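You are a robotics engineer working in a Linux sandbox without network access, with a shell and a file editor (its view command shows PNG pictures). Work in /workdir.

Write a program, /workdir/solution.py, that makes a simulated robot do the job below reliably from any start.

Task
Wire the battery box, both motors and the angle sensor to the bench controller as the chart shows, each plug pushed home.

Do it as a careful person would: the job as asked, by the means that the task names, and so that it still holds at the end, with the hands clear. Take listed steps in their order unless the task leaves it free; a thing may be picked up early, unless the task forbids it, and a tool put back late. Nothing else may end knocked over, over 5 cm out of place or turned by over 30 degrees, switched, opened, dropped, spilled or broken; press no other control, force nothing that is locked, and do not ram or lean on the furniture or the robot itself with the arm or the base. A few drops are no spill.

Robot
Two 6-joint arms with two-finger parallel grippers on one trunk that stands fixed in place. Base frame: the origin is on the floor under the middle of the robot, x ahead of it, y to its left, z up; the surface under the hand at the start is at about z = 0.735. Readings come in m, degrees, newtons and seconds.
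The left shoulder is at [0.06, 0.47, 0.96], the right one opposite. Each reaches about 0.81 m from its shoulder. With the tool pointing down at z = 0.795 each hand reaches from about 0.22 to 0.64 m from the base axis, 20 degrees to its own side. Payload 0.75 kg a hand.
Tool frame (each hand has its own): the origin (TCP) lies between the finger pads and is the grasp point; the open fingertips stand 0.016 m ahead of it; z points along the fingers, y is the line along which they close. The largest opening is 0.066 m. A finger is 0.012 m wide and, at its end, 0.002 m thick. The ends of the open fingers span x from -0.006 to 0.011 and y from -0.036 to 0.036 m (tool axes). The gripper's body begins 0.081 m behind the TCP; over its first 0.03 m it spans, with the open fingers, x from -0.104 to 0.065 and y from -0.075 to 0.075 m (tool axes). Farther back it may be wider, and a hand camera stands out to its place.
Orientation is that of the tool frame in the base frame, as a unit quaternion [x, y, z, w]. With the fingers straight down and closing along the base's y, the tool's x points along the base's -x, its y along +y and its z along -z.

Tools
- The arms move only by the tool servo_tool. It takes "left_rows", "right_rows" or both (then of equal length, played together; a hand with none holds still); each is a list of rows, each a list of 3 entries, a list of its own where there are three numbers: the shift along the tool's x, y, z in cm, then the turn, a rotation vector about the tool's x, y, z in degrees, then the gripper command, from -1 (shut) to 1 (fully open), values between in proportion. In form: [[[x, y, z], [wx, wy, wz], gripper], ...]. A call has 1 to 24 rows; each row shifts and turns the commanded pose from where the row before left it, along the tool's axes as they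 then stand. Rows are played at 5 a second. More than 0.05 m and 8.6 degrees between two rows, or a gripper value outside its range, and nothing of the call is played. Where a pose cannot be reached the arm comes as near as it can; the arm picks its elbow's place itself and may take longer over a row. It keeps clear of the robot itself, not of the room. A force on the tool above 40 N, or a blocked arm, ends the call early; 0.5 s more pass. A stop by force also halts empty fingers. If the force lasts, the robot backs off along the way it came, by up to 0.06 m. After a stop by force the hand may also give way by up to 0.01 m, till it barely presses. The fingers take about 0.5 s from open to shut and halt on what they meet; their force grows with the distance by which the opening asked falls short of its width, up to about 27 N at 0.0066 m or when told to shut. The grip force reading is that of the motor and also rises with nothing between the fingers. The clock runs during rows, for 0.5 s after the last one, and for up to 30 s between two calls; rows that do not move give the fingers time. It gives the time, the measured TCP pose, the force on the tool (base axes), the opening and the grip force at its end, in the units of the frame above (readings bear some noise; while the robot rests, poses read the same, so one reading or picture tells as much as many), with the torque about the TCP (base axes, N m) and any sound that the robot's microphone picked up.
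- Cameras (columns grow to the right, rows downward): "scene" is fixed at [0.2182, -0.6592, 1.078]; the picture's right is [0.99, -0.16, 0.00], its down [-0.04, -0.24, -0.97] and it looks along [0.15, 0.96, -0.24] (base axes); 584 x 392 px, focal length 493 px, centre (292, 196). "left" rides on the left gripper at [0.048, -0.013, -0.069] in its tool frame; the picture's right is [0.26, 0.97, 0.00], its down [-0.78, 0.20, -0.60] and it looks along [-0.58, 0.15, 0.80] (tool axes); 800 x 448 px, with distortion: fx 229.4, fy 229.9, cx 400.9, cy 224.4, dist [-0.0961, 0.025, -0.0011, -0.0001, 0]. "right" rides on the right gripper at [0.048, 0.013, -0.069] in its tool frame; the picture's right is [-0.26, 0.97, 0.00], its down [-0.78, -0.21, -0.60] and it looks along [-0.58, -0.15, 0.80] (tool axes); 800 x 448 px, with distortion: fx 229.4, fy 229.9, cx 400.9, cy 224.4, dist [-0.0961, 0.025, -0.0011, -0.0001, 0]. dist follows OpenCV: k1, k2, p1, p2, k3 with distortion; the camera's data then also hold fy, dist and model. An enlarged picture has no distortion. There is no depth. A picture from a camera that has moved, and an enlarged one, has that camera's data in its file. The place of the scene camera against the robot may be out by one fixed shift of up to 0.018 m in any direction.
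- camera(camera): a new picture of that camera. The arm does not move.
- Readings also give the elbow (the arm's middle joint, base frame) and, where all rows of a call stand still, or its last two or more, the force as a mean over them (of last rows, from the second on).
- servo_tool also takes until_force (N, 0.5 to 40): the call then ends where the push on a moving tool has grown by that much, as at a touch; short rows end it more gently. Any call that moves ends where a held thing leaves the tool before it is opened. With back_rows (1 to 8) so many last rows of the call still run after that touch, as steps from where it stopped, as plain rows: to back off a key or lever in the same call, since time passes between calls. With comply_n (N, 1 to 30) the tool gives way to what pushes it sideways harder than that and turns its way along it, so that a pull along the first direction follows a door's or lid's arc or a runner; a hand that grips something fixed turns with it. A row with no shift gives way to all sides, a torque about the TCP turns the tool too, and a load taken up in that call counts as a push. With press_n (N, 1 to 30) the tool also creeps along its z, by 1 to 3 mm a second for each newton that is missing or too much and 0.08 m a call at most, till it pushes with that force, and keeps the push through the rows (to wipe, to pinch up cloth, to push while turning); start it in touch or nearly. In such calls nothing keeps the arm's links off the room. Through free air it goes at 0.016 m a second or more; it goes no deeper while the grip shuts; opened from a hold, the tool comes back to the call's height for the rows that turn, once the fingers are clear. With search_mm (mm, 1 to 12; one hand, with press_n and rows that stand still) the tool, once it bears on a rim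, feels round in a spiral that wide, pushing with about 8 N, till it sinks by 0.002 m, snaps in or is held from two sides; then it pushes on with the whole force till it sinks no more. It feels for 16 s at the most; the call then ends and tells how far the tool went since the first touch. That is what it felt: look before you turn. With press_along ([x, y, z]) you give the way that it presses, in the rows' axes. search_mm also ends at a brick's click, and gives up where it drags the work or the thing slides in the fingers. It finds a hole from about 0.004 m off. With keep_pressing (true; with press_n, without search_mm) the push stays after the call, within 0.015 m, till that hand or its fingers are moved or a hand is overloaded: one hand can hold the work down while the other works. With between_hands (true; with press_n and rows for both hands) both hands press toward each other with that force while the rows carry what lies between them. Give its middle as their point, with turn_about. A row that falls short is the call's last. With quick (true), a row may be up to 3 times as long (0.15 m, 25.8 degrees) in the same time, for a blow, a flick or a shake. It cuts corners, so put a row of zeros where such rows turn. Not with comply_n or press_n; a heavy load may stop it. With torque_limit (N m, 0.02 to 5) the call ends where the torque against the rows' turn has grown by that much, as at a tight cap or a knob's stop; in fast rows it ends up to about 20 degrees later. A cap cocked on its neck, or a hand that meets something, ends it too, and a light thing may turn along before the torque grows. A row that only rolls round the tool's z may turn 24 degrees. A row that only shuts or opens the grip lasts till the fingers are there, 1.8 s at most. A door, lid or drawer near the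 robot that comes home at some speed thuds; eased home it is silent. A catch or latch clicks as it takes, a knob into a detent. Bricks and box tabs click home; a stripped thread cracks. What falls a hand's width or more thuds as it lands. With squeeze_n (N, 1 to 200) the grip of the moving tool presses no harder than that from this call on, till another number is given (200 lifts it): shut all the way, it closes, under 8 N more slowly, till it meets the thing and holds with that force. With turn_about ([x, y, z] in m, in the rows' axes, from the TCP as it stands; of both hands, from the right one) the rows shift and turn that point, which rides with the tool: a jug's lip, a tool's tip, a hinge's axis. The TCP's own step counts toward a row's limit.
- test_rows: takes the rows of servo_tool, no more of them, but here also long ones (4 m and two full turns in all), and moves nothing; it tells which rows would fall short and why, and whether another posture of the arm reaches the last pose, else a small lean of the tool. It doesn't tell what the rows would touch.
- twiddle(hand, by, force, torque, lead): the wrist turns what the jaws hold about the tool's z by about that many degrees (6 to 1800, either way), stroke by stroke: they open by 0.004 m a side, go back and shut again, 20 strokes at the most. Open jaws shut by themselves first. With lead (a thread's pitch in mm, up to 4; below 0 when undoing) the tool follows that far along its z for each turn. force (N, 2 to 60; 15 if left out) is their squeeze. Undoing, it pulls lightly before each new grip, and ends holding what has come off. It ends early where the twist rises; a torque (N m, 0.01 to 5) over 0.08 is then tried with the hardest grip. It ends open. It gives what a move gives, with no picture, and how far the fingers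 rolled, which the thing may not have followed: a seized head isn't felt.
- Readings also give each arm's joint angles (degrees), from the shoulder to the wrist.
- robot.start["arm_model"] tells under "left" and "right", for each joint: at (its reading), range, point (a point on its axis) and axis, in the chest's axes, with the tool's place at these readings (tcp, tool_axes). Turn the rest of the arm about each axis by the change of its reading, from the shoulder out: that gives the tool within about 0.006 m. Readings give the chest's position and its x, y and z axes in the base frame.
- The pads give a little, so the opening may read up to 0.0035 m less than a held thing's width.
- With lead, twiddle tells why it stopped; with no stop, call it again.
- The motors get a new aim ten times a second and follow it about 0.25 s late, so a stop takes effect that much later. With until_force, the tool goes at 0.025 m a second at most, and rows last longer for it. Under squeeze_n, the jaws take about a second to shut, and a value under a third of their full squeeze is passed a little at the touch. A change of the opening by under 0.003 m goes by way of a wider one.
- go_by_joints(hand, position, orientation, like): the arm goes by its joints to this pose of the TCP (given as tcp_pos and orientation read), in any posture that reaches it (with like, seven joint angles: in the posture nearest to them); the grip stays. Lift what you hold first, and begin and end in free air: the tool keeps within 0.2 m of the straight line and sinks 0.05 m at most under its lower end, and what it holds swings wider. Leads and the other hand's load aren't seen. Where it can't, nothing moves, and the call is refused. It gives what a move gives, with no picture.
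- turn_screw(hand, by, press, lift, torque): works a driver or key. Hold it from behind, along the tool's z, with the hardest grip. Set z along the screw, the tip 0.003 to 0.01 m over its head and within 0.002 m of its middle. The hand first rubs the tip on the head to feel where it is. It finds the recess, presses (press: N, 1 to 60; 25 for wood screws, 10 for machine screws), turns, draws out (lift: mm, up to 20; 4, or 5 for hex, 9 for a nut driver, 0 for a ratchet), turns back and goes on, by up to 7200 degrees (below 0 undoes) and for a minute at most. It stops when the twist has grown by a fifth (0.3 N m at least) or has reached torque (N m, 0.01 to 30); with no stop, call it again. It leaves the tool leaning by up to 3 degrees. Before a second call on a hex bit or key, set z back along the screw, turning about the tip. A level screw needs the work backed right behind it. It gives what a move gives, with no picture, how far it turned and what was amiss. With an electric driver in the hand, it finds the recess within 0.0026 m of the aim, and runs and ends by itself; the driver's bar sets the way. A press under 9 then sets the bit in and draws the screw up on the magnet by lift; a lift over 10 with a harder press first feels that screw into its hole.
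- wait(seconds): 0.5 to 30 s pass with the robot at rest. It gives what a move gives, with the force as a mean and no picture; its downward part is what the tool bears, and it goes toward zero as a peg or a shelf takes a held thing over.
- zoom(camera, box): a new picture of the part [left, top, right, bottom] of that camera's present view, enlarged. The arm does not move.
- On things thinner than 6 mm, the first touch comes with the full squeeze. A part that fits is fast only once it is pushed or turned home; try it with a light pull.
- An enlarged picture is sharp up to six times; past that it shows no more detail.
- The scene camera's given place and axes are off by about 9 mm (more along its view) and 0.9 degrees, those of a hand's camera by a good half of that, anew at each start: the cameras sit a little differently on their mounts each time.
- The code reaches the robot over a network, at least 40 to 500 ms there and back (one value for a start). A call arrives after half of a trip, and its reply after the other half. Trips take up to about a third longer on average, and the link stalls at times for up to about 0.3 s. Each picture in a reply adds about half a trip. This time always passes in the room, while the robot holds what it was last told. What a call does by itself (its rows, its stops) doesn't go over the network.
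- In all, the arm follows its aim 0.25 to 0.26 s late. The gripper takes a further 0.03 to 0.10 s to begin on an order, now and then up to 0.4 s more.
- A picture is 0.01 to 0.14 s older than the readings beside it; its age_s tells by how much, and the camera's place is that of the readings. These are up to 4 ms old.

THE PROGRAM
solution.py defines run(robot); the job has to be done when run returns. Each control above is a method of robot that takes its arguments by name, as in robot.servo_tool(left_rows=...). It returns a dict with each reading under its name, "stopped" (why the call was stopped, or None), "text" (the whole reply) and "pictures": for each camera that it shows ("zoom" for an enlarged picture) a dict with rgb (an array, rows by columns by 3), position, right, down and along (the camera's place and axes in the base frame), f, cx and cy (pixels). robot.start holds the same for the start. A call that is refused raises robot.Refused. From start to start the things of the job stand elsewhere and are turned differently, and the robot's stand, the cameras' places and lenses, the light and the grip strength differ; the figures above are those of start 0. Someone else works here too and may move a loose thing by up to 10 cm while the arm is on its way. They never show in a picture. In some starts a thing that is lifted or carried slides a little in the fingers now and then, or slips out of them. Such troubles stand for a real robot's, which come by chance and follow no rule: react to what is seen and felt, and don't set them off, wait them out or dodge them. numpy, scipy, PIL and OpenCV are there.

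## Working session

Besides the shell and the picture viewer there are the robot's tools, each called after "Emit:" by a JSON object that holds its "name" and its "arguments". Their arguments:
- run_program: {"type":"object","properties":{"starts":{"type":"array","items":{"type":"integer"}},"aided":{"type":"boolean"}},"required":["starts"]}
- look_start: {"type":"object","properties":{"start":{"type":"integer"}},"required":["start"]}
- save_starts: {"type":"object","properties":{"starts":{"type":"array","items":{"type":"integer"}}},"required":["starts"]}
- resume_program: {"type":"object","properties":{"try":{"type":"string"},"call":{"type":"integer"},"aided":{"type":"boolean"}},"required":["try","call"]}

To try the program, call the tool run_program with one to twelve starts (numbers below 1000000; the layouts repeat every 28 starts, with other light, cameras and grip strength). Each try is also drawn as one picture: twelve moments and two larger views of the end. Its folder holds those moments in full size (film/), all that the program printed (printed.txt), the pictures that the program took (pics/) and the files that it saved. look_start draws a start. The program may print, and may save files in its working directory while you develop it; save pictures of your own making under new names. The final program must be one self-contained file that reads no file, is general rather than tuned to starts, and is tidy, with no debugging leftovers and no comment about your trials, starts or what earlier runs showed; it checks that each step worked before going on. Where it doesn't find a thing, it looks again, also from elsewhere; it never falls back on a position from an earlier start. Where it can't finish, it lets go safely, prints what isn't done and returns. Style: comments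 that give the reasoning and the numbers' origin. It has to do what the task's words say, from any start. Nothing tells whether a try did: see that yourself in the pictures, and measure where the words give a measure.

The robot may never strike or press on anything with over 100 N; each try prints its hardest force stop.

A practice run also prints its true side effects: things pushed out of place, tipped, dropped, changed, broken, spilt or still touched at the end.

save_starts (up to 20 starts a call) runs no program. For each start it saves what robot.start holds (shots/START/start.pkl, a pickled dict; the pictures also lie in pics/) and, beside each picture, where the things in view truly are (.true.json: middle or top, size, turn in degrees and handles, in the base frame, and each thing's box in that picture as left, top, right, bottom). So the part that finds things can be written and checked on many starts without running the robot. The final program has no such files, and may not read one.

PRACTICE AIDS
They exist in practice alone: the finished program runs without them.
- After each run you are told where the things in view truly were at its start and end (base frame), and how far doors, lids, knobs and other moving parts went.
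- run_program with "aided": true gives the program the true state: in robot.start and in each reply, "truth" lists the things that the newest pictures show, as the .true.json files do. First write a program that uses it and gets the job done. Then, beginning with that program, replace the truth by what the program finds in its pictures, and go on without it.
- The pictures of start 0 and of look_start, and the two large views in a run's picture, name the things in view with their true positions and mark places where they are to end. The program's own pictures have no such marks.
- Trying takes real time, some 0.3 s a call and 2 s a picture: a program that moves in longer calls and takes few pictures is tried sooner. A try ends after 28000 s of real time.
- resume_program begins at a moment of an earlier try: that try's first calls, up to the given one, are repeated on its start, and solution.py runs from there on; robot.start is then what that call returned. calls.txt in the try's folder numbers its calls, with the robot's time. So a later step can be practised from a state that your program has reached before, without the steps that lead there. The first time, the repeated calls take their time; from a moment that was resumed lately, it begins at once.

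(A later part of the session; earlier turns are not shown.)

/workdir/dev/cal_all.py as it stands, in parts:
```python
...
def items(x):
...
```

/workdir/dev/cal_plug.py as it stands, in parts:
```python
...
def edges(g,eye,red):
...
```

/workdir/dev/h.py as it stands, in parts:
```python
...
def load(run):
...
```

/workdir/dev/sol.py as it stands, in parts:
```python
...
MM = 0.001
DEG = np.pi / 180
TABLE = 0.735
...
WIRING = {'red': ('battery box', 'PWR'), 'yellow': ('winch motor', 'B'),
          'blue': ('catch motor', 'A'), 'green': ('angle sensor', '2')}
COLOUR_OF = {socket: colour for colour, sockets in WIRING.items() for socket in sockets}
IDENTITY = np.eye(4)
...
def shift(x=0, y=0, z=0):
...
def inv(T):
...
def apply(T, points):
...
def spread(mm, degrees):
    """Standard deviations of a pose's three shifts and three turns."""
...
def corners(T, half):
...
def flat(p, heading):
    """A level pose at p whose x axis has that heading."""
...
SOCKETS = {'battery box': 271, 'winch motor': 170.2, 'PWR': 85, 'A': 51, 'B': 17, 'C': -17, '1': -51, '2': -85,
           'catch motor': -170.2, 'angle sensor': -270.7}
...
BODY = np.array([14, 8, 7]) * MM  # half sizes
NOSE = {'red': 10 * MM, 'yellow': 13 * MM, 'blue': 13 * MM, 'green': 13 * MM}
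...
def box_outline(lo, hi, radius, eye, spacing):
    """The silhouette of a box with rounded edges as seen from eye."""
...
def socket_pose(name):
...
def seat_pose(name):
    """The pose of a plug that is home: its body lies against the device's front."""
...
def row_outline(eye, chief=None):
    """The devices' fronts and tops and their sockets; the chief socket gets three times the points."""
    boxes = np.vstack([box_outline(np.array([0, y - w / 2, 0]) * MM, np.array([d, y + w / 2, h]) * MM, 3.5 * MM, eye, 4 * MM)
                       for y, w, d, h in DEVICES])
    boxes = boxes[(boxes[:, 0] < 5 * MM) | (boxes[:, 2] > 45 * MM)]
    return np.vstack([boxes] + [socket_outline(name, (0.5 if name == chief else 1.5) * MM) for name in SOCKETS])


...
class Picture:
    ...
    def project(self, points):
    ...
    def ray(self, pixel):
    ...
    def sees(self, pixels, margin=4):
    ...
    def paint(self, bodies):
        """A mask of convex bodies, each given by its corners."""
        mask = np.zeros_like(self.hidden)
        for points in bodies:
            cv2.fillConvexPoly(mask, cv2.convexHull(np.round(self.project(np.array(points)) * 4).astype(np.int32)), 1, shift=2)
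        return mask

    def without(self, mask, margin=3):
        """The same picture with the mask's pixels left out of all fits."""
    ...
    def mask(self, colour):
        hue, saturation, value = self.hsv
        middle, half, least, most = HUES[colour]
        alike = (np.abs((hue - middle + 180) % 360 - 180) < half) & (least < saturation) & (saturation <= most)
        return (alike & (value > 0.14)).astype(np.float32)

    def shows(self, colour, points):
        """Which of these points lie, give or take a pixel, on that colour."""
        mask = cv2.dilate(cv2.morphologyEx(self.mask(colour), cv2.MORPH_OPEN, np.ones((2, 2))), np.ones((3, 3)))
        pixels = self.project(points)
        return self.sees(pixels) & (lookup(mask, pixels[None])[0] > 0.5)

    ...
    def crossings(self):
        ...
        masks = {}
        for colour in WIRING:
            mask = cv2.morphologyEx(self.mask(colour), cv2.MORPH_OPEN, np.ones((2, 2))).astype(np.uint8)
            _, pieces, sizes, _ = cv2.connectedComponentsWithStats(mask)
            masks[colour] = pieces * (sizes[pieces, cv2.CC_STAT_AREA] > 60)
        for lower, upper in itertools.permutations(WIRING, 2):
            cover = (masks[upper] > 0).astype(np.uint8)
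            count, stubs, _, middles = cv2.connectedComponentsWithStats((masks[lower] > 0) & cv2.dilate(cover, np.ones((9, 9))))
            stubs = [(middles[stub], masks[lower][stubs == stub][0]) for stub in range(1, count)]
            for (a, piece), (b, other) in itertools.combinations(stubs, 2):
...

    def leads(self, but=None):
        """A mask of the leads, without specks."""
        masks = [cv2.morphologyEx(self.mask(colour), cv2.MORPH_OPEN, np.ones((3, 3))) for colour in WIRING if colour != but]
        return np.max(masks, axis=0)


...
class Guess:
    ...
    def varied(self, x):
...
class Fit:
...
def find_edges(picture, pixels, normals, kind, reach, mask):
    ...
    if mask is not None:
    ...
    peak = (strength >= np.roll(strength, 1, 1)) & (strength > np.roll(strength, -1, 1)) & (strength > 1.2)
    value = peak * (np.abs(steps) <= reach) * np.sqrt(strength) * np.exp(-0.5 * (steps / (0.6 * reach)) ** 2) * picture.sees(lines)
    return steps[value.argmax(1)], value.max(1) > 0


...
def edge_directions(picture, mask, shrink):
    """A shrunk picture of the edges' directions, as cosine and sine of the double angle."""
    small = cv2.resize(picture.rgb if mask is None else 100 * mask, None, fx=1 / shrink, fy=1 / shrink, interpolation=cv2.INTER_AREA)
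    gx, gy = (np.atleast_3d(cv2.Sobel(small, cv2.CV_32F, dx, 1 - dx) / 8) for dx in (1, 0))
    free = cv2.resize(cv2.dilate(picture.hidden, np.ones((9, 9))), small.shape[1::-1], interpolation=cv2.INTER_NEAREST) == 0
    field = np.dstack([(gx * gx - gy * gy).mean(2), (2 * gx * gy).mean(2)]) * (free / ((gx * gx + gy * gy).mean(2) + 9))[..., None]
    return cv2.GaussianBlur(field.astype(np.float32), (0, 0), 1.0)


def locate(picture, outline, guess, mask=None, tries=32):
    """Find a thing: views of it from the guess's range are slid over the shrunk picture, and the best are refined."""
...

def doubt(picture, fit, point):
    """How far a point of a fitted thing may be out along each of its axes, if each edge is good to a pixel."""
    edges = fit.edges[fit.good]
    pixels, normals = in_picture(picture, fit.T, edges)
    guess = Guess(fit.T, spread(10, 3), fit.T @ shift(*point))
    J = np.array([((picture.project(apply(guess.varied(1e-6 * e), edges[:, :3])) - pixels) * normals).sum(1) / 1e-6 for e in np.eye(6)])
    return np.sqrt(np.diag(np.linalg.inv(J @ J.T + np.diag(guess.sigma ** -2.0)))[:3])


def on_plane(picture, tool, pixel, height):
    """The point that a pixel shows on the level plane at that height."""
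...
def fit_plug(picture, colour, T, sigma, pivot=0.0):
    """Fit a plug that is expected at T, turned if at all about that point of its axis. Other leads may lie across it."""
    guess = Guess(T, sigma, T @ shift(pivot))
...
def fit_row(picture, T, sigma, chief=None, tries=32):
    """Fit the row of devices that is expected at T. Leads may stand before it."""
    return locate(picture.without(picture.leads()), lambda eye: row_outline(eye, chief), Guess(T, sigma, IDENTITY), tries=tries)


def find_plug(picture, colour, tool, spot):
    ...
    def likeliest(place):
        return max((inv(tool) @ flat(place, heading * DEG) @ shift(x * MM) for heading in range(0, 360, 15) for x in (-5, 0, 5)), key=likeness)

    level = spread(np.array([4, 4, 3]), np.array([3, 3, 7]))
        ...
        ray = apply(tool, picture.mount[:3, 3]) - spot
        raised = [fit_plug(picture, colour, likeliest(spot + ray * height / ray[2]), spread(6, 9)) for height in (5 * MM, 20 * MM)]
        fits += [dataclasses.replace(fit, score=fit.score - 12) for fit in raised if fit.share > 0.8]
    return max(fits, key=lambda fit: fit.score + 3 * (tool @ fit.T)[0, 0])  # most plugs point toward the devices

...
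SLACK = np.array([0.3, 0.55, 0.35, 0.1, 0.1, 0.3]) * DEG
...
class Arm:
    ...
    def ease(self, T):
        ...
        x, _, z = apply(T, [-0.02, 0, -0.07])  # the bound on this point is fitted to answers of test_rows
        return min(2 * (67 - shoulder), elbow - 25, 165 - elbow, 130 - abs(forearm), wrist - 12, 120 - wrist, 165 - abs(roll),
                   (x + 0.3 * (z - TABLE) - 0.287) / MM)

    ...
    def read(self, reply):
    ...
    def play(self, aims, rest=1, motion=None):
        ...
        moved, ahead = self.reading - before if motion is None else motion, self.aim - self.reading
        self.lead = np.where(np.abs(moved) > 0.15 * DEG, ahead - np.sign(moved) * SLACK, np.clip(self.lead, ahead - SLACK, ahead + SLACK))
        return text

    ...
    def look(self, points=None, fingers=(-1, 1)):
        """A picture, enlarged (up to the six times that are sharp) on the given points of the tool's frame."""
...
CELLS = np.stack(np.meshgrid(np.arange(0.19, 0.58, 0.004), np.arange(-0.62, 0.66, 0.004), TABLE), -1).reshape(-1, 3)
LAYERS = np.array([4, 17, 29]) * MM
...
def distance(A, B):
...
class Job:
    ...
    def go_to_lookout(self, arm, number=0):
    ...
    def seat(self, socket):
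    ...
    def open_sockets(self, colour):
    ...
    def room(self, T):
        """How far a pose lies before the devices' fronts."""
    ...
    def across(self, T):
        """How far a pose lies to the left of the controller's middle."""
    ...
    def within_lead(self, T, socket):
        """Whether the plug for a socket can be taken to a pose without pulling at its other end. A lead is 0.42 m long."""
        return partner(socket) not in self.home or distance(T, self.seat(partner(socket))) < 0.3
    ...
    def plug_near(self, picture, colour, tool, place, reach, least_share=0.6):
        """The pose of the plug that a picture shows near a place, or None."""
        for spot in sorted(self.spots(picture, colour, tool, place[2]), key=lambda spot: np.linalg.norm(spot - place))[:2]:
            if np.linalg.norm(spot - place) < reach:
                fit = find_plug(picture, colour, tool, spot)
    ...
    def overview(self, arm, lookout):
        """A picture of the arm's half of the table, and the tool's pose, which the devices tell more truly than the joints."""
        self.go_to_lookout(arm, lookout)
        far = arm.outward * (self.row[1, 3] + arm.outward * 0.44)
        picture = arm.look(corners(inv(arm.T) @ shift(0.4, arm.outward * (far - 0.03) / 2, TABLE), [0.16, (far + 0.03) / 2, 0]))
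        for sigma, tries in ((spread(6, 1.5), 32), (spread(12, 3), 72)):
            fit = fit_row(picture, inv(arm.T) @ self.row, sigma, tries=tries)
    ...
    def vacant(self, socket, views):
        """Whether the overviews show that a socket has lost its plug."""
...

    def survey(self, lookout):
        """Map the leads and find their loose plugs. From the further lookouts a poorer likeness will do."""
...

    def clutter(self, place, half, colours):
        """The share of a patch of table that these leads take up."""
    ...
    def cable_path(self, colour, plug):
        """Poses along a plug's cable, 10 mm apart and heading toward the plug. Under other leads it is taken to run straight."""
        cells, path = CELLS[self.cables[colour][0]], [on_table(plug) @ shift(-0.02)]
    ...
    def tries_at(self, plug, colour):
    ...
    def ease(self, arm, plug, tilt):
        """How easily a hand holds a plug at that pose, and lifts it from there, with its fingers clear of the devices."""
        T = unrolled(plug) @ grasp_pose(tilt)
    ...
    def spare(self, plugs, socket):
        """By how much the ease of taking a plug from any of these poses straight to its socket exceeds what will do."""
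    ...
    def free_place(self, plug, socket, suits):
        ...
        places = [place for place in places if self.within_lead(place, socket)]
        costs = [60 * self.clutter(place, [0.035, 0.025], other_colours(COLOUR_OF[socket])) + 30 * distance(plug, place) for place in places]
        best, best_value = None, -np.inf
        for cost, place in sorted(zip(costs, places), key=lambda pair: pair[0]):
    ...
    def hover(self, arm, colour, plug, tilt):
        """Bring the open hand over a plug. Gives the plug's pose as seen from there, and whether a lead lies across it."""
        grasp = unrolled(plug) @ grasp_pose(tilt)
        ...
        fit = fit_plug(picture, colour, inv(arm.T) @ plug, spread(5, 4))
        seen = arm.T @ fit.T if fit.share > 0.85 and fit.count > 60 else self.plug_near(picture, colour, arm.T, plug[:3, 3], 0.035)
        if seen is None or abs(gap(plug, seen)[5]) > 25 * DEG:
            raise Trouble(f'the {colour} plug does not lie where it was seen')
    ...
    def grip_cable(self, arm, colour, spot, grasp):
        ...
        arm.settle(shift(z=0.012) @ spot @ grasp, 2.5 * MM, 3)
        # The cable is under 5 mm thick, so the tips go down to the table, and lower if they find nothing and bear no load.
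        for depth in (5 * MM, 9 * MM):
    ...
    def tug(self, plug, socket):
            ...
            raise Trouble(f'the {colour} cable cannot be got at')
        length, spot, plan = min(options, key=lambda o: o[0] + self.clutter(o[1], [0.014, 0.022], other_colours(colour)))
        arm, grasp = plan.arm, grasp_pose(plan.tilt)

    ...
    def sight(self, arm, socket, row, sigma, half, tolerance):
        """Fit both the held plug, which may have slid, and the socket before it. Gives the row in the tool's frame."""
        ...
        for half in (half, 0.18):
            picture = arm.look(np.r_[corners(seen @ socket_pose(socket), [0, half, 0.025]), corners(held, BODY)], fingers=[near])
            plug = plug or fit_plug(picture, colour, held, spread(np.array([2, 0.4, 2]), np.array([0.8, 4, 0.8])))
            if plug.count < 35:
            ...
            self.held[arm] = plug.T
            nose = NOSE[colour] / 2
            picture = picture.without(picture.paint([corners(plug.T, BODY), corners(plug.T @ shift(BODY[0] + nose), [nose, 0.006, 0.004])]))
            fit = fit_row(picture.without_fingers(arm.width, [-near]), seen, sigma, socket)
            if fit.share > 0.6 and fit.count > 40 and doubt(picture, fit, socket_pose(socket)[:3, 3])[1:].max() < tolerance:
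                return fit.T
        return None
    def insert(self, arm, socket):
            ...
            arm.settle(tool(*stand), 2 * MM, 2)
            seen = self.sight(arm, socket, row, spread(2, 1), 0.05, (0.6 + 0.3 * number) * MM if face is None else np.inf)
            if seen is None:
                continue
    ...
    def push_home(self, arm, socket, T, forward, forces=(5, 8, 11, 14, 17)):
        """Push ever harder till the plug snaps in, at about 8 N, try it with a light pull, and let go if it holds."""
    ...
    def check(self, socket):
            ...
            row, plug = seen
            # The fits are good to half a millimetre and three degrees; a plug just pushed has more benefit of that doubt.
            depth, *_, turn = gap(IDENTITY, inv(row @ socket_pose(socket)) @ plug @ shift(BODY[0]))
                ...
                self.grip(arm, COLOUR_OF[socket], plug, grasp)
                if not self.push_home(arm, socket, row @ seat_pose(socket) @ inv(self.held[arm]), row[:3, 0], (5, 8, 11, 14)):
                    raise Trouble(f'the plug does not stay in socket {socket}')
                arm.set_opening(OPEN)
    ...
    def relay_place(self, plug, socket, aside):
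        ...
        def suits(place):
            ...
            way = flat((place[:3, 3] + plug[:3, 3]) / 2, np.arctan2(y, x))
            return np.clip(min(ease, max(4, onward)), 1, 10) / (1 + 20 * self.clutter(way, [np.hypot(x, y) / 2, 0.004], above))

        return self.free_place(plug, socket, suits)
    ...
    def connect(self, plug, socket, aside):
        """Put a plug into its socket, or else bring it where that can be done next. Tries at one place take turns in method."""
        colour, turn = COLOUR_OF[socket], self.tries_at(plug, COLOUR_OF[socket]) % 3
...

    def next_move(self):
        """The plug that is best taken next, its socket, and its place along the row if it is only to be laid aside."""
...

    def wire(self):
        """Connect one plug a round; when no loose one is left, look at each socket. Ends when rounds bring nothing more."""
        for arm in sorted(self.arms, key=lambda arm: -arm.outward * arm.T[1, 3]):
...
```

```bash
cd /workdir/dev; cat > tidy.py <<'EOF'
def edit(name, *pairs):
    s=open(name).read()
    for a,b in pairs:
        assert s.count(a)==1,(name,s.count(a),a)
        s=s.replace(a,b)
    open(name,'w').write(s)

edit('p2_models.py',
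('''    boxes = np.vstack([box_outline(np.array([0, y - w / 2, 0]) * MM, np.array([d, y + w / 2, h]) * MM, 3.5 * MM, eye, 4 * MM)
''','''    boxes = np.vstack([box_outline(*np.array([[0, y - w / 2, 0], [d, y + w / 2, h]]) * MM, 3.5 * MM, eye, 4 * MM)
'''))

edit('p3_vision.py',
('''            cv2.fillConvexPoly(mask, cv2.convexHull(np.round(self.project(np.array(points)) * 4).astype(np.int32)), 1, shift=2)
''','''            quarter_pixels = np.round(self.project(np.array(points)) * 4).astype(np.int32)
            cv2.fillConvexPoly(mask, cv2.convexHull(quarter_pixels), 1, shift=2)
'''),
('''        return (alike & (value > 0.14)).astype(np.float32)
''','''        return (alike & (value > 0.14)).astype(np.float32)

    def solid(self, colour, size):
        """A colour's mask without the specks and fringes that are thinner than size."""
        return cv2.morphologyEx(self.mask(colour), cv2.MORPH_OPEN, np.ones((size, size)))
'''),
('''cv2.dilate(cv2.morphologyEx(self.mask(colour), cv2.MORPH_OPEN, np.ones((2, 2))), np.ones((3, 3)))''','''cv2.dilate(self.solid(colour, 2), np.ones((3, 3)))'''),
('''            mask = cv2.morphologyEx(self.mask(colour), cv2.MORPH_OPEN, np.ones((2, 2))).astype(np.uint8)
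            _, pieces, sizes, _ = cv2.connectedComponentsWithStats(mask)
''','''            _, pieces, sizes, _ = cv2.connectedComponentsWithStats(self.solid(colour, 2).astype(np.uint8))
'''),
('''            count, stubs, _, middles = cv2.connectedComponentsWithStats((masks[lower] > 0) & cv2.dilate(cover, np.ones((9, 9))))
''','''            touching = (masks[lower] > 0) & cv2.dilate(cover, np.ones((9, 9)))
            count, stubs, _, middles = cv2.connectedComponentsWithStats(touching)
'''),
('''        """A mask of the leads, without specks."""
        masks = [cv2.morphologyEx(self.mask(colour), cv2.MORPH_OPEN, np.ones((3, 3))) for colour in WIRING if colour != but]
        return np.max(masks, axis=0)
''','''        return np.max([self.solid(colour, 3) for colour in WIRING if colour != but], axis=0)
'''),
('''    value = peak * (np.abs(steps) <= reach) * np.sqrt(strength) * np.exp(-0.5 * (steps / (0.6 * reach)) ** 2) * picture.sees(lines)
''','''    nearness = (np.abs(steps) <= reach) * np.exp(-0.5 * (steps / (0.6 * reach)) ** 2)
    value = peak * np.sqrt(strength) * nearness * picture.sees(lines)
'''),
('''    small = cv2.resize(picture.rgb if mask is None else 100 * mask, None, fx=1 / shrink, fy=1 / shrink, interpolation=cv2.INTER_AREA)
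''','''    image = picture.rgb if mask is None else 100 * mask
    small = cv2.resize(image, None, fx=1 / shrink, fy=1 / shrink, interpolation=cv2.INTER_AREA)
'''),
('''    free = cv2.resize(cv2.dilate(picture.hidden, np.ones((9, 9))), small.shape[1::-1], interpolation=cv2.INTER_NEAREST) == 0
    field = np.dstack([(gx * gx - gy * gy).mean(2), (2 * gx * gy).mean(2)]) * (free / ((gx * gx + gy * gy).mean(2) + 9))[..., None]
''','''    hidden = cv2.dilate(picture.hidden, np.ones((9, 9)))
    free = cv2.resize(hidden, small.shape[1::-1], interpolation=cv2.INTER_NEAREST) == 0
    scale = free / ((gx * gx + gy * gy).mean(2) + 9)  # strong edges count alike, and the grain counts little
    field = np.dstack([(gx * gx - gy * gy).mean(2), (2 * gx * gy).mean(2)]) * scale[..., None]
'''),
('''    J = np.array([((picture.project(apply(guess.varied(1e-6 * e), edges[:, :3])) - pixels) * normals).sum(1) / 1e-6 for e in np.eye(6)])
''','''    moved = np.array([picture.project(apply(guess.varied(1e-6 * e), edges[:, :3])) for e in np.eye(6)])
    J = ((moved - pixels) * normals).sum(2) / 1e-6
'''),
('''"""Fit a plug that is expected at T, turned if at all about that point of its axis. Other leads may lie across it."""''',
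 '''"""Fit a plug that is expected at T, turned if at all about that point of its axis. Other leads may cross it."""'''),
('''    return locate(picture.without(picture.leads()), lambda eye: row_outline(eye, chief), Guess(T, sigma, IDENTITY), tries=tries)
''','''    guess = Guess(T, sigma, IDENTITY)
    return locate(picture.without(picture.leads()), lambda eye: row_outline(eye, chief), guess, tries=tries)
'''),
('''        return max((inv(tool) @ flat(place, heading * DEG) @ shift(x * MM) for heading in range(0, 360, 15) for x in (-5, 0, 5)), key=likeness)
''','''        poses = [flat(place, heading * DEG) @ shift(x * MM) for heading in range(0, 360, 15) for x in (-5, 0, 5)]
        return max((inv(tool) @ T for T in poses), key=likeness)
'''),
('''        raised = [fit_plug(picture, colour, likeliest(spot + ray * height / ray[2]), spread(6, 9)) for height in (5 * MM, 20 * MM)]
''','''        raised = [fit_plug(picture, colour, likeliest(spot + ray * height / ray[2]), spread(6, 9))
                  for height in (5 * MM, 20 * MM)]
'''))

edit('p4_arm.py',
('''        return min(2 * (67 - shoulder), elbow - 25, 165 - elbow, 130 - abs(forearm), wrist - 12, 120 - wrist, 165 - abs(roll),
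                   (x + 0.3''','''        return min(2 * (67 - shoulder), elbow - 25, 165 - elbow, 130 - abs(forearm), wrist - 12, 120 - wrist,
                   165 - abs(roll), (x + 0.3'''),
('''        self.lead = np.where(np.abs(moved) > 0.15 * DEG, ahead - np.sign(moved) * SLACK, np.clip(self.lead, ahead - SLACK, ahead + SLACK))
''','''        # A joint that has turned is at the end of its slack; of one that has stood still, only bounds are known.
        self.lead = np.where(np.abs(moved) > 0.15 * DEG, ahead - np.sign(moved) * SLACK,
                             np.clip(self.lead, ahead - SLACK, ahead + SLACK))
'''))

edit('p6_job.py',
('''"""Whether the plug for a socket can be taken to a pose without pulling at its other end. A lead is 0.42 m long."""''',
 '''"""Whether a plug can be taken to a pose without pulling at its other end. A lead is 0.42 m long."""'''),
('''        for spot in sorted(self.spots(picture, colour, tool, place[2]), key=lambda spot: np.linalg.norm(spot - place))[:2]:
''','''        spots = self.spots(picture, colour, tool, place[2])
        for spot in sorted(spots, key=lambda spot: np.linalg.norm(spot - place))[:2]:
'''),
('''"""A picture of the arm's half of the table, and the tool's pose, which the devices tell more truly than the joints."""''',
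 '''"""A picture of the arm's half of the table, and the tool's pose, which the devices tell best."""'''),
('''        picture = arm.look(corners(inv(arm.T) @ shift(0.4, arm.outward * (far - 0.03) / 2, TABLE), [0.16, (far + 0.03) / 2, 0]))
''','''        middle = shift(0.4, arm.outward * (far - 0.03) / 2, TABLE)
        picture = arm.look(corners(inv(arm.T) @ middle, [0.16, (far + 0.03) / 2, 0]))
'''),
('''"""Poses along a plug's cable, 10 mm apart and heading toward the plug. Under other leads it is taken to run straight."""''',
 '''"""Poses along a plug's cable, 10 mm apart, heading toward the plug; where hidden, it is taken as straight."""'''),
('''"""How easily a hand holds a plug at that pose, and lifts it from there, with its fingers clear of the devices."""''',
 '''"""How easily a hand holds a plug at that pose and lifts it, with its fingers clear of the devices."""'''),
('''        costs = [60 * self.clutter(place, [0.035, 0.025], other_colours(COLOUR_OF[socket])) + 30 * distance(plug, place) for place in places]
''','''        others = other_colours(COLOUR_OF[socket])
        costs = [60 * self.clutter(place, [0.035, 0.025], others) + 30 * distance(plug, place) for place in places]
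'''),
('''"""Bring the open hand over a plug. Gives the plug's pose as seen from there, and whether a lead lies across it."""''',
 '''"""Bring the open hand over a plug. Gives its pose as seen from there, and whether a lead lies across it."""'''),
('''        seen = arm.T @ fit.T if fit.share > 0.85 and fit.count > 60 else self.plug_near(picture, colour, arm.T, plug[:3, 3], 0.035)
''','''        if fit.share > 0.85 and fit.count > 60:
            seen = arm.T @ fit.T
        else:
            seen = self.plug_near(picture, colour, arm.T, plug[:3, 3], 0.035)
'''),
('''# The cable is under 5 mm thick, so the tips go down to the table, and lower if they find nothing and bear no load.''',
 '''# A cable is under 5 mm thick: the tips go down to the table, and lower if they find nothing and bear no load.'''),
('''        length, spot, plan = min(options, key=lambda o: o[0] + self.clutter(o[1], [0.014, 0.022], other_colours(colour)))
''','''        others = other_colours(colour)
        length, spot, plan = min(options, key=lambda option: option[0] + self.clutter(option[1], [0.014, 0.022], others))
'''.replace("key=lambda option: option[0] + self.clutter(option[1], [0.014, 0.022], others)","key=lambda o: o[0] + self.clutter(o[1], [0.014, 0.022], others)")),
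('''            picture = arm.look(np.r_[corners(seen @ socket_pose(socket), [0, half, 0.025]), corners(held, BODY)], fingers=[near])
''','''            front = corners(seen @ socket_pose(socket), [0, half, 0.025])
            picture = arm.look(np.r_[front, corners(held, BODY)], fingers=[near])
'''),
('''            nose = NOSE[colour] / 2
            picture = picture.without(picture.paint([corners(plug.T, BODY), corners(plug.T @ shift(BODY[0] + nose), [nose, 0.006, 0.004])]))
''','''            nose = corners(plug.T @ shift(BODY[0] + NOSE[colour] / 2), [NOSE[colour] / 2, 0.006, 0.004])
            picture = picture.without(picture.paint([corners(plug.T, BODY), nose]))
'''),
('''            if fit.share > 0.6 and fit.count > 40 and doubt(picture, fit, socket_pose(socket)[:3, 3])[1:].max() < tolerance:
''','''            if fit.share > 0.6 and fit.count > 40 and max(doubt(picture, fit, socket_pose(socket))[1:]) < tolerance:
'''),
('''            seen = self.sight(arm, socket, row, spread(2, 1), 0.05, (0.6 + 0.3 * number) * MM if face is None else np.inf)
''','''            tolerance = (0.6 + 0.3 * number) * MM if face is None else np.inf
            seen = self.sight(arm, socket, row, spread(2, 1), 0.05, tolerance)
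'''),
('''# The fits are good to half a millimetre and three degrees; a plug just pushed has more benefit of that doubt.''',
 '''# The fits are good to 0.5 mm and 3 degrees; a plug just pushed has more benefit of that doubt.'''),
('''                if not self.push_home(arm, socket, row @ seat_pose(socket) @ inv(self.held[arm]), row[:3, 0], (5, 8, 11, 14)):
''','''                T = row @ seat_pose(socket) @ inv(self.held[arm])
                if not self.push_home(arm, socket, T, row[:3, 0], (5, 8, 11, 14)):
'''),
('''            return np.clip(min(ease, max(4, onward)), 1, 10) / (1 + 20 * self.clutter(way, [np.hypot(x, y) / 2, 0.004], above))
''','''            in_the_way = self.clutter(way, [np.hypot(x, y) / 2, 0.004], above)
            return np.clip(min(ease, max(4, onward)), 1, 10) / (1 + 20 * in_the_way)
'''),
('''"""Put a plug into its socket, or else bring it where that can be done next. Tries at one place take turns in method."""''',
 '''"""Put a plug into its socket, or else bring it where that can be done later. Of three tries at one place,
        the first tugs a covered plug free, the second grips it all the same, and the third tugs in any case."""'''),
('''"""Connect one plug a round; when no loose one is left, look at each socket. Ends when rounds bring nothing more."""''',
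 '''"""Move one plug a round; with no loose one left, look at each socket. Gives up after 12 rounds in vain."""'''))

edit('p3_vision.py',
('''def doubt(picture, fit, point):
    """How far a point of a fitted thing may be out along each of its axes, if each edge is good to a pixel."""''',
'''def doubt(picture, fit, part):
    """How far a part of a fitted thing may be out along each of its axes, if each edge is good to a pixel."""'''),
("fit.T @ shift(*point))","fit.T @ part)"))

s=open('p6_job.py').read()
a=s.index("    def survey(self, lookout):"); b=s.index("    def clutter(self")
s=s[:a]+'''    def cable_map(self, colour, views):
        cells = np.zeros((len(LAYERS), len(CELLS)), bool)
        heights = LAYERS if self.home & set(WIRING[colour]) else LAYERS[:1]
        for arm, picture, tool in views:
            own_half = CELLS[:, 1] * arm.outward > -0.02
            for layer, height in zip(cells, heights):
                layer |= picture.shows(colour, apply(inv(tool) @ shift(z=height), CELLS)) & own_half
        return cells

    def loose_plugs(self, colour, views, least_share):
        """A lead's loose plugs from right to left, each from an enlarged picture, if possible by that side's camera."""
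        plugs = []
        spots = [(spot, arm, tool) for arm, picture, tool in views for spot in self.spots(picture, colour, tool)[:4]]
        for spot, arm, tool in sorted(spots, key=lambda s: s[0][1] * s[1].outward < 0):
            known = any(distance(plug, shift(*spot)) < 0.022 for plug in plugs)
            if len(plugs) < len(self.open_sockets(colour)) and not known:
                picture = arm.look(corners(inv(tool) @ shift(*spot), [0.035, 0.035, 0.01]))
                plug = self.plug_near(picture, colour, tool, spot, 0.02, least_share)
                if plug is not None and all(distance(plug, other) > 0.014 for other in plugs):
                    plugs.append(plug)
        return sorted(plugs, key=lambda plug: plug[1, 3])

    def survey(self, lookout):
        """Map the leads and find their loose plugs. From the further lookouts a poorer likeness will do."""
        views = [self.overview(arm, lookout) for arm in self.arms]
        self.crossings = [(shift(*on_plane(picture, tool, pixel, TABLE)), lower, upper)
                          for _, picture, tool in views for pixel, lower, upper in picture.crossings()]
        self.home -= {socket for socket in self.home if self.vacant(socket, views)}
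        for colour in WIRING:
            self.cables[colour] = self.cable_map(colour, views)
            self.plugs[colour] = self.loose_plugs(colour, views, 0.6 if lookout < 2 else 0.4)
        for arm in self.arms:
            self.go_to_lookout(arm)

'''+s[b:]
a=s.index("    def next_move(self):"); b=s.index("    def wire(self):")
s=s[:a]+'''    def outline_of_leads(self, plugs):
        """The leads as last surveyed. A plug that was not seen is taken to lie far out before its socket."""
        ends = {socket: (0 if socket in self.home else 200, SOCKETS[socket]) for socket in COLOUR_OF}
        for socket, plug in plugs.items():
            ends[socket] = max(1, self.room(plug) / MM), self.across(plug) / MM

        def nearer_end(colour, place):
            return min(WIRING[colour], key=lambda end: abs(ends[end][1] * MM - self.across(place)))

        crossings = [(nearer_end(lower, place), nearer_end(upper, place))
                     for place, lower, upper in sorted(self.crossings, key=lambda crossing: -self.room(crossing[0]))]
        return Leads(tuple(ends.items()), tuple(dict.fromkeys(crossings)))

    def hindrance(self, plug, socket):
        """What speaks against taking a plug now, in the measure of Leads.after: cables around it, a second grip,
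        tries in vain, or that its other end is unseen, so that the two cannot be told apart."""
        colour = COLOUR_OF[socket]
        unseen = len(self.open_sockets(colour)) - len(self.plugs[colour])
        return (min(0.7, 5 * self.clutter(plug, [0.016, 0.014], other_colours(colour)))
                + 0.1 * (self.spare([plug], socket) < 0) + min(0.9, 0.9 * unseen + 0.4 * self.tries_at(plug, colour)))

    def next_move(self):
        """The plug that is best taken next, its socket, and its place along the row if it is only to be laid aside."""
        plugs = {}
        for colour, seen in self.plugs.items():
            # The left end of a lead goes to the left socket; a single plug goes to the nearer one.
            sockets = self.open_sockets(colour)
            if len(seen) == 1:
                sockets.sort(key=lambda socket: distance(seen[0], self.seat(socket)))
            plugs.update(zip(sockets, seen))
        if not plugs:
            return None
        leads, tried = self.outline_of_leads(plugs), [socket for socket, _ in self.tries]
        hindrances = {socket: self.hindrance(plug, socket) for socket, plug in plugs.items()}
        # A plug that has been handled before is not readily laid aside again, or the work could go round in circles.
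        first = {(socket, goal): hindrances[socket] + (0.6 if goal[0] else 0.02) * tried.count(socket)
                 for socket, goal in leads.moves(aside=True) if socket in plugs}
        socket, (depth, y) = leads.best_move(first)
        return plugs[socket], socket, y * MM if depth else None

'''+s[b:]
open('p6_job.py','w').write(s)
EOF
python tidy.py; cat > p5_order.py <<'EOF'
# ---------------------------------------------------------------- the order of work

SPAN = 260  # mm along the row; a plug that is taken farther than that from its other end drags that along
BULGE = 35  # mm; a lead's bow is so much wider on each side than its ends lie apart


def other_colours(colour):
    return [other for other in WIRING if other != colour]


def partner(socket):
    return next(other for other in WIRING[COLOUR_OF[socket]] if other != socket)


def outward(socket):
    """1 for the left one of a lead's sockets, -1 for the right one."""
    return 1 if SOCKETS[socket] > SOCKETS[partner(socket)] else -1


def colours(crossing):
    return sorted(COLOUR_OF[end] for end in crossing)


class Leads(typing.NamedTuple):
    """The leads in outline, to think moves through; each end of a lead goes by its socket's name.

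    A plug that is carried across a lead which its own cable passes under winds the two together, and may pull that
    lead out. At times a plug has to be laid aside to avoid this.
    """
    ends: tuple  # each end, with how far its plug lies before the devices (0 if home) and to the left, in mm
    crossings: tuple  # pairs of ends whose cables cross, the lower one first; those nearest to the devices come last

    def moves(self, aside):
        """Each loose plug to its socket and, if allowed, to the places where the fingers would have room."""
        ends = dict(self.ends)
        free = [goal for goal in range(-250, 251, 25) if aside and all(abs(goal - y) > 32 for _, y in ends.values())]
        for socket in (socket for socket, (depth, _) in self.ends if depth):
            yield socket, (0, SOCKETS[socket])
            for goal in free:
                if 65 < (goal - ends[partner(socket)][1]) * outward(socket) < SPAN:
                    yield socket, (100, goal)

    def overhung(self, depth, place):
        """From 0 to 1, how likely a cable that hangs from a socket is to get between the fingers at a place.
        It bows outward, and has come down to the table 180 mm from the devices."""
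        bow = 0.0022 * depth ** 2
        nearest = min((abs(y + outward(end) * bow - place) for end, (out, y) in self.ends if not out), default=45)
        return min(1, max(0, 180 - depth) / 60) * min(1, max(0, 45 - nearest) / 20)

    def after(self, socket, goal):
        """The trouble that a move makes, where laying a plug aside counts as 1, and the leads as they then lie."""
        ends, colour = dict(self.ends), COLOUR_OF[socket]
        (depth, start), (trail_depth, trail), stop = ends[socket], ends[partner(socket)], goal[1]
        dragged = min(max(trail, stop - SPAN), stop + SPAN) if trail_depth else trail
        ends[socket], ends[partner(socket)] = goal, (trail_depth, dragged)
        trouble = (goal[0] > 0) * (1 + abs(stop - start) / 1000) + 2 * self.overhung(depth, start)
        # Beside its other end a plug has little room, and taken past that it gives the lead a curl.
        trouble += 0.5 * (abs(stop - trail) < 65) + 1.5 * ((trail - start) * (trail - stop) < 0)
        kept = [pair for pair in self.crossings if colour not in colours(pair)]
        for lead in other_colours(colour):
            crossings = [pair for pair in self.crossings if colours(pair) == sorted((colour, lead))]
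            plugged = sum(ends[end][0] == 0 for end in WIRING[lead])
            under = any(COLOUR_OF[lower] == colour for lower, _ in crossings)
            trouble += 0.04 * (plugged == 1) + 0.16 * under  # else alike, a begun lead and an upper one go first
            for end in sorted(WIRING[lead], key=lambda end: abs(ends[end][1] - start)):
                out, y = ends[end]
                if (y - start) * (y - stop) < 0:
                    if under and crossings[-1] == (end, socket):
                        crossings.pop()  # this unwinds them
                    elif under or not crossings:
                        trouble += under * (1 + plugged)
                        crossings.append((end, socket))
                if out and dragged != trail and min(trail, dragged) - 25 < y < max(trail, dragged) + 25:
                    trouble += 0.4  # the trailing plug would run into a loose one
            wound = len({COLOUR_OF[lower] for lower, _ in crossings}) > 1
            trouble += wound * abs(stop - start) / 200  # leads that are wound together drag each other along
            rights, lefts = zip(*(sorted(ends[end][1] for end in WIRING[each]) for each in (colour, lead)))
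            if wound or goal[0] or max(rights) < min(lefts) + 2 * BULGE:
                kept += crossings
        return trouble, Leads(tuple(ends.items()), tuple(sorted(kept, key=colours)))

    def best_move(self, first):
        """How the way of least trouble begins. First gives each move that may be the first, with what more it costs."""
        ways, seen, count = [], set(), itertools.count()
        for move, more in first.items():
            trouble, leads = self.after(*move)
            heapq.heappush(ways, (trouble + more, next(count), leads, move, 1))
        while True:
            so_far, _, leads, move, steps = heapq.heappop(ways)
            if not any(depth for _, (depth, _) in leads.ends):
                return move
            if leads not in seen:
                seen.add(leads)
                # What comes later is less sure, and counts less. A long search stops laying more plugs aside.
                for onward in leads.moves(aside=len(seen) < 5000):
                    trouble, then = leads.after(*onward)
                    heapq.heappush(ways, (so_far + 0.97 ** steps * trouble, next(count), then, move, steps + 1))
EOF
cat > build.sh <<'EOF'
cd /workdir/dev; python - <<'PY'
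parts=[open(f+'.py').read().strip('\n') for f in 'p1_geometry p2_models p3_vision p4_arm p5_order p6_job'.split()]
open('sol.py','w').write('\n\n\n'.join(parts)+'\n')
PY
EOF
sh build.sh; awk 'length>120{print NR": "$0}' sol.py; python order2.py 1 4 6 9 13 | cut -c1-110; python t19.py | tr '\n' ';'
```

```text
1 9 y1g2 : ang 2>-175(1.1) win B>75(1.2) 2 cat(0.6) B A PWR bat | 3.4 7.2s
4 17  : win B>50(1.1) cat B A PWR bat 2 ang | 1.5 0.9s
6 18 y1g2 y2b1 : PWR bat ang 2>-200(1.1) cat A>-100(1.2) win(0.8) A B 2(2.0) | 5.4 16.3s
9 16 y2b1 : cat A>-100(1.2) win(0.6) A B PWR bat ang 2(2.0) | 4.0 10.3s
13 71 g2y1 y1g2 : 2>-75(1.3) win(0.4) B>100(1.2) ang 2 cat(0.6) B A PWR bat | 3.9 10.0s
0 yb | yb | yb;1 yg | yg | yg | yg | yg | yg;2 - | - | - | - | - | -;3 rb | rb | rb;4 - | - | -;5 rb gy | rb gy | rb gy;6 yg yb | yg yb | yg yb | yg yb | yg yb | yg yb;7 - | - | - | - | - | -;8 - | - | -;9 yb | yb | yb | yb | yb | yb;10 br | br | br;11 yb | yb | yb;12 - | -;13 gy yg | gy yg | gy yg | gy yg | gy yg;14 rb | rb | rb | rb | rb;15 - | - | - | - | -;16 gy | gy;17 - | - | - | -;18 - | -;19 - | - | -;20 yb | yb;21 yg yb;22 yg | yg;23 - | - | -;24 yb | yb | yb;25 yb | yb;26 br | br | br | br;27 -;
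```

```bash
cd /workdir/dev; python - <<'EOF'
s=open('p5_order.py').read()
s=s.replace("abs(y + outward(end) * bow - place)","abs(y - outward(end) * bow - place)")
s=s.replace("It bows outward, and has come down to the table 180 mm from the devices.","It curves toward its other end, and has come down to the table 180 mm from the devices.")
open('p5_order.py','w').write(s)
EOF
sh build.sh; python order2.py 1 4 6 9 13 | cut -c1-110; cat ../solution.py
```

```text
1 9 y1g2 : ang 2>-175(1.1) win cat>-25(1.3) B 2 cat A PWR bat | 3.0 7.4s
4 17  : win cat>-25(1.2) B 2 ang cat A PWR bat | 1.6 1.4s
6 18 y1g2 y2b1 : PWR bat ang 2>-200(1.1) cat A>-100(1.2) win(0.8) A B 2 | 3.4 4.3s
9 16 y2b1 : cat A>-100(1.2) win(0.6) A B(0.4) PWR bat ang 2(1.8) | 4.1 11.8s
13 71 g2y1 y1g2 : 2>-75(1.3) win(0.4) cat>-25(1.3) B ang 2 cat A PWR bat | 3.3 5.9s
import sys; sys.path.insert(0,'/workdir/dev')
from h import main as run
```

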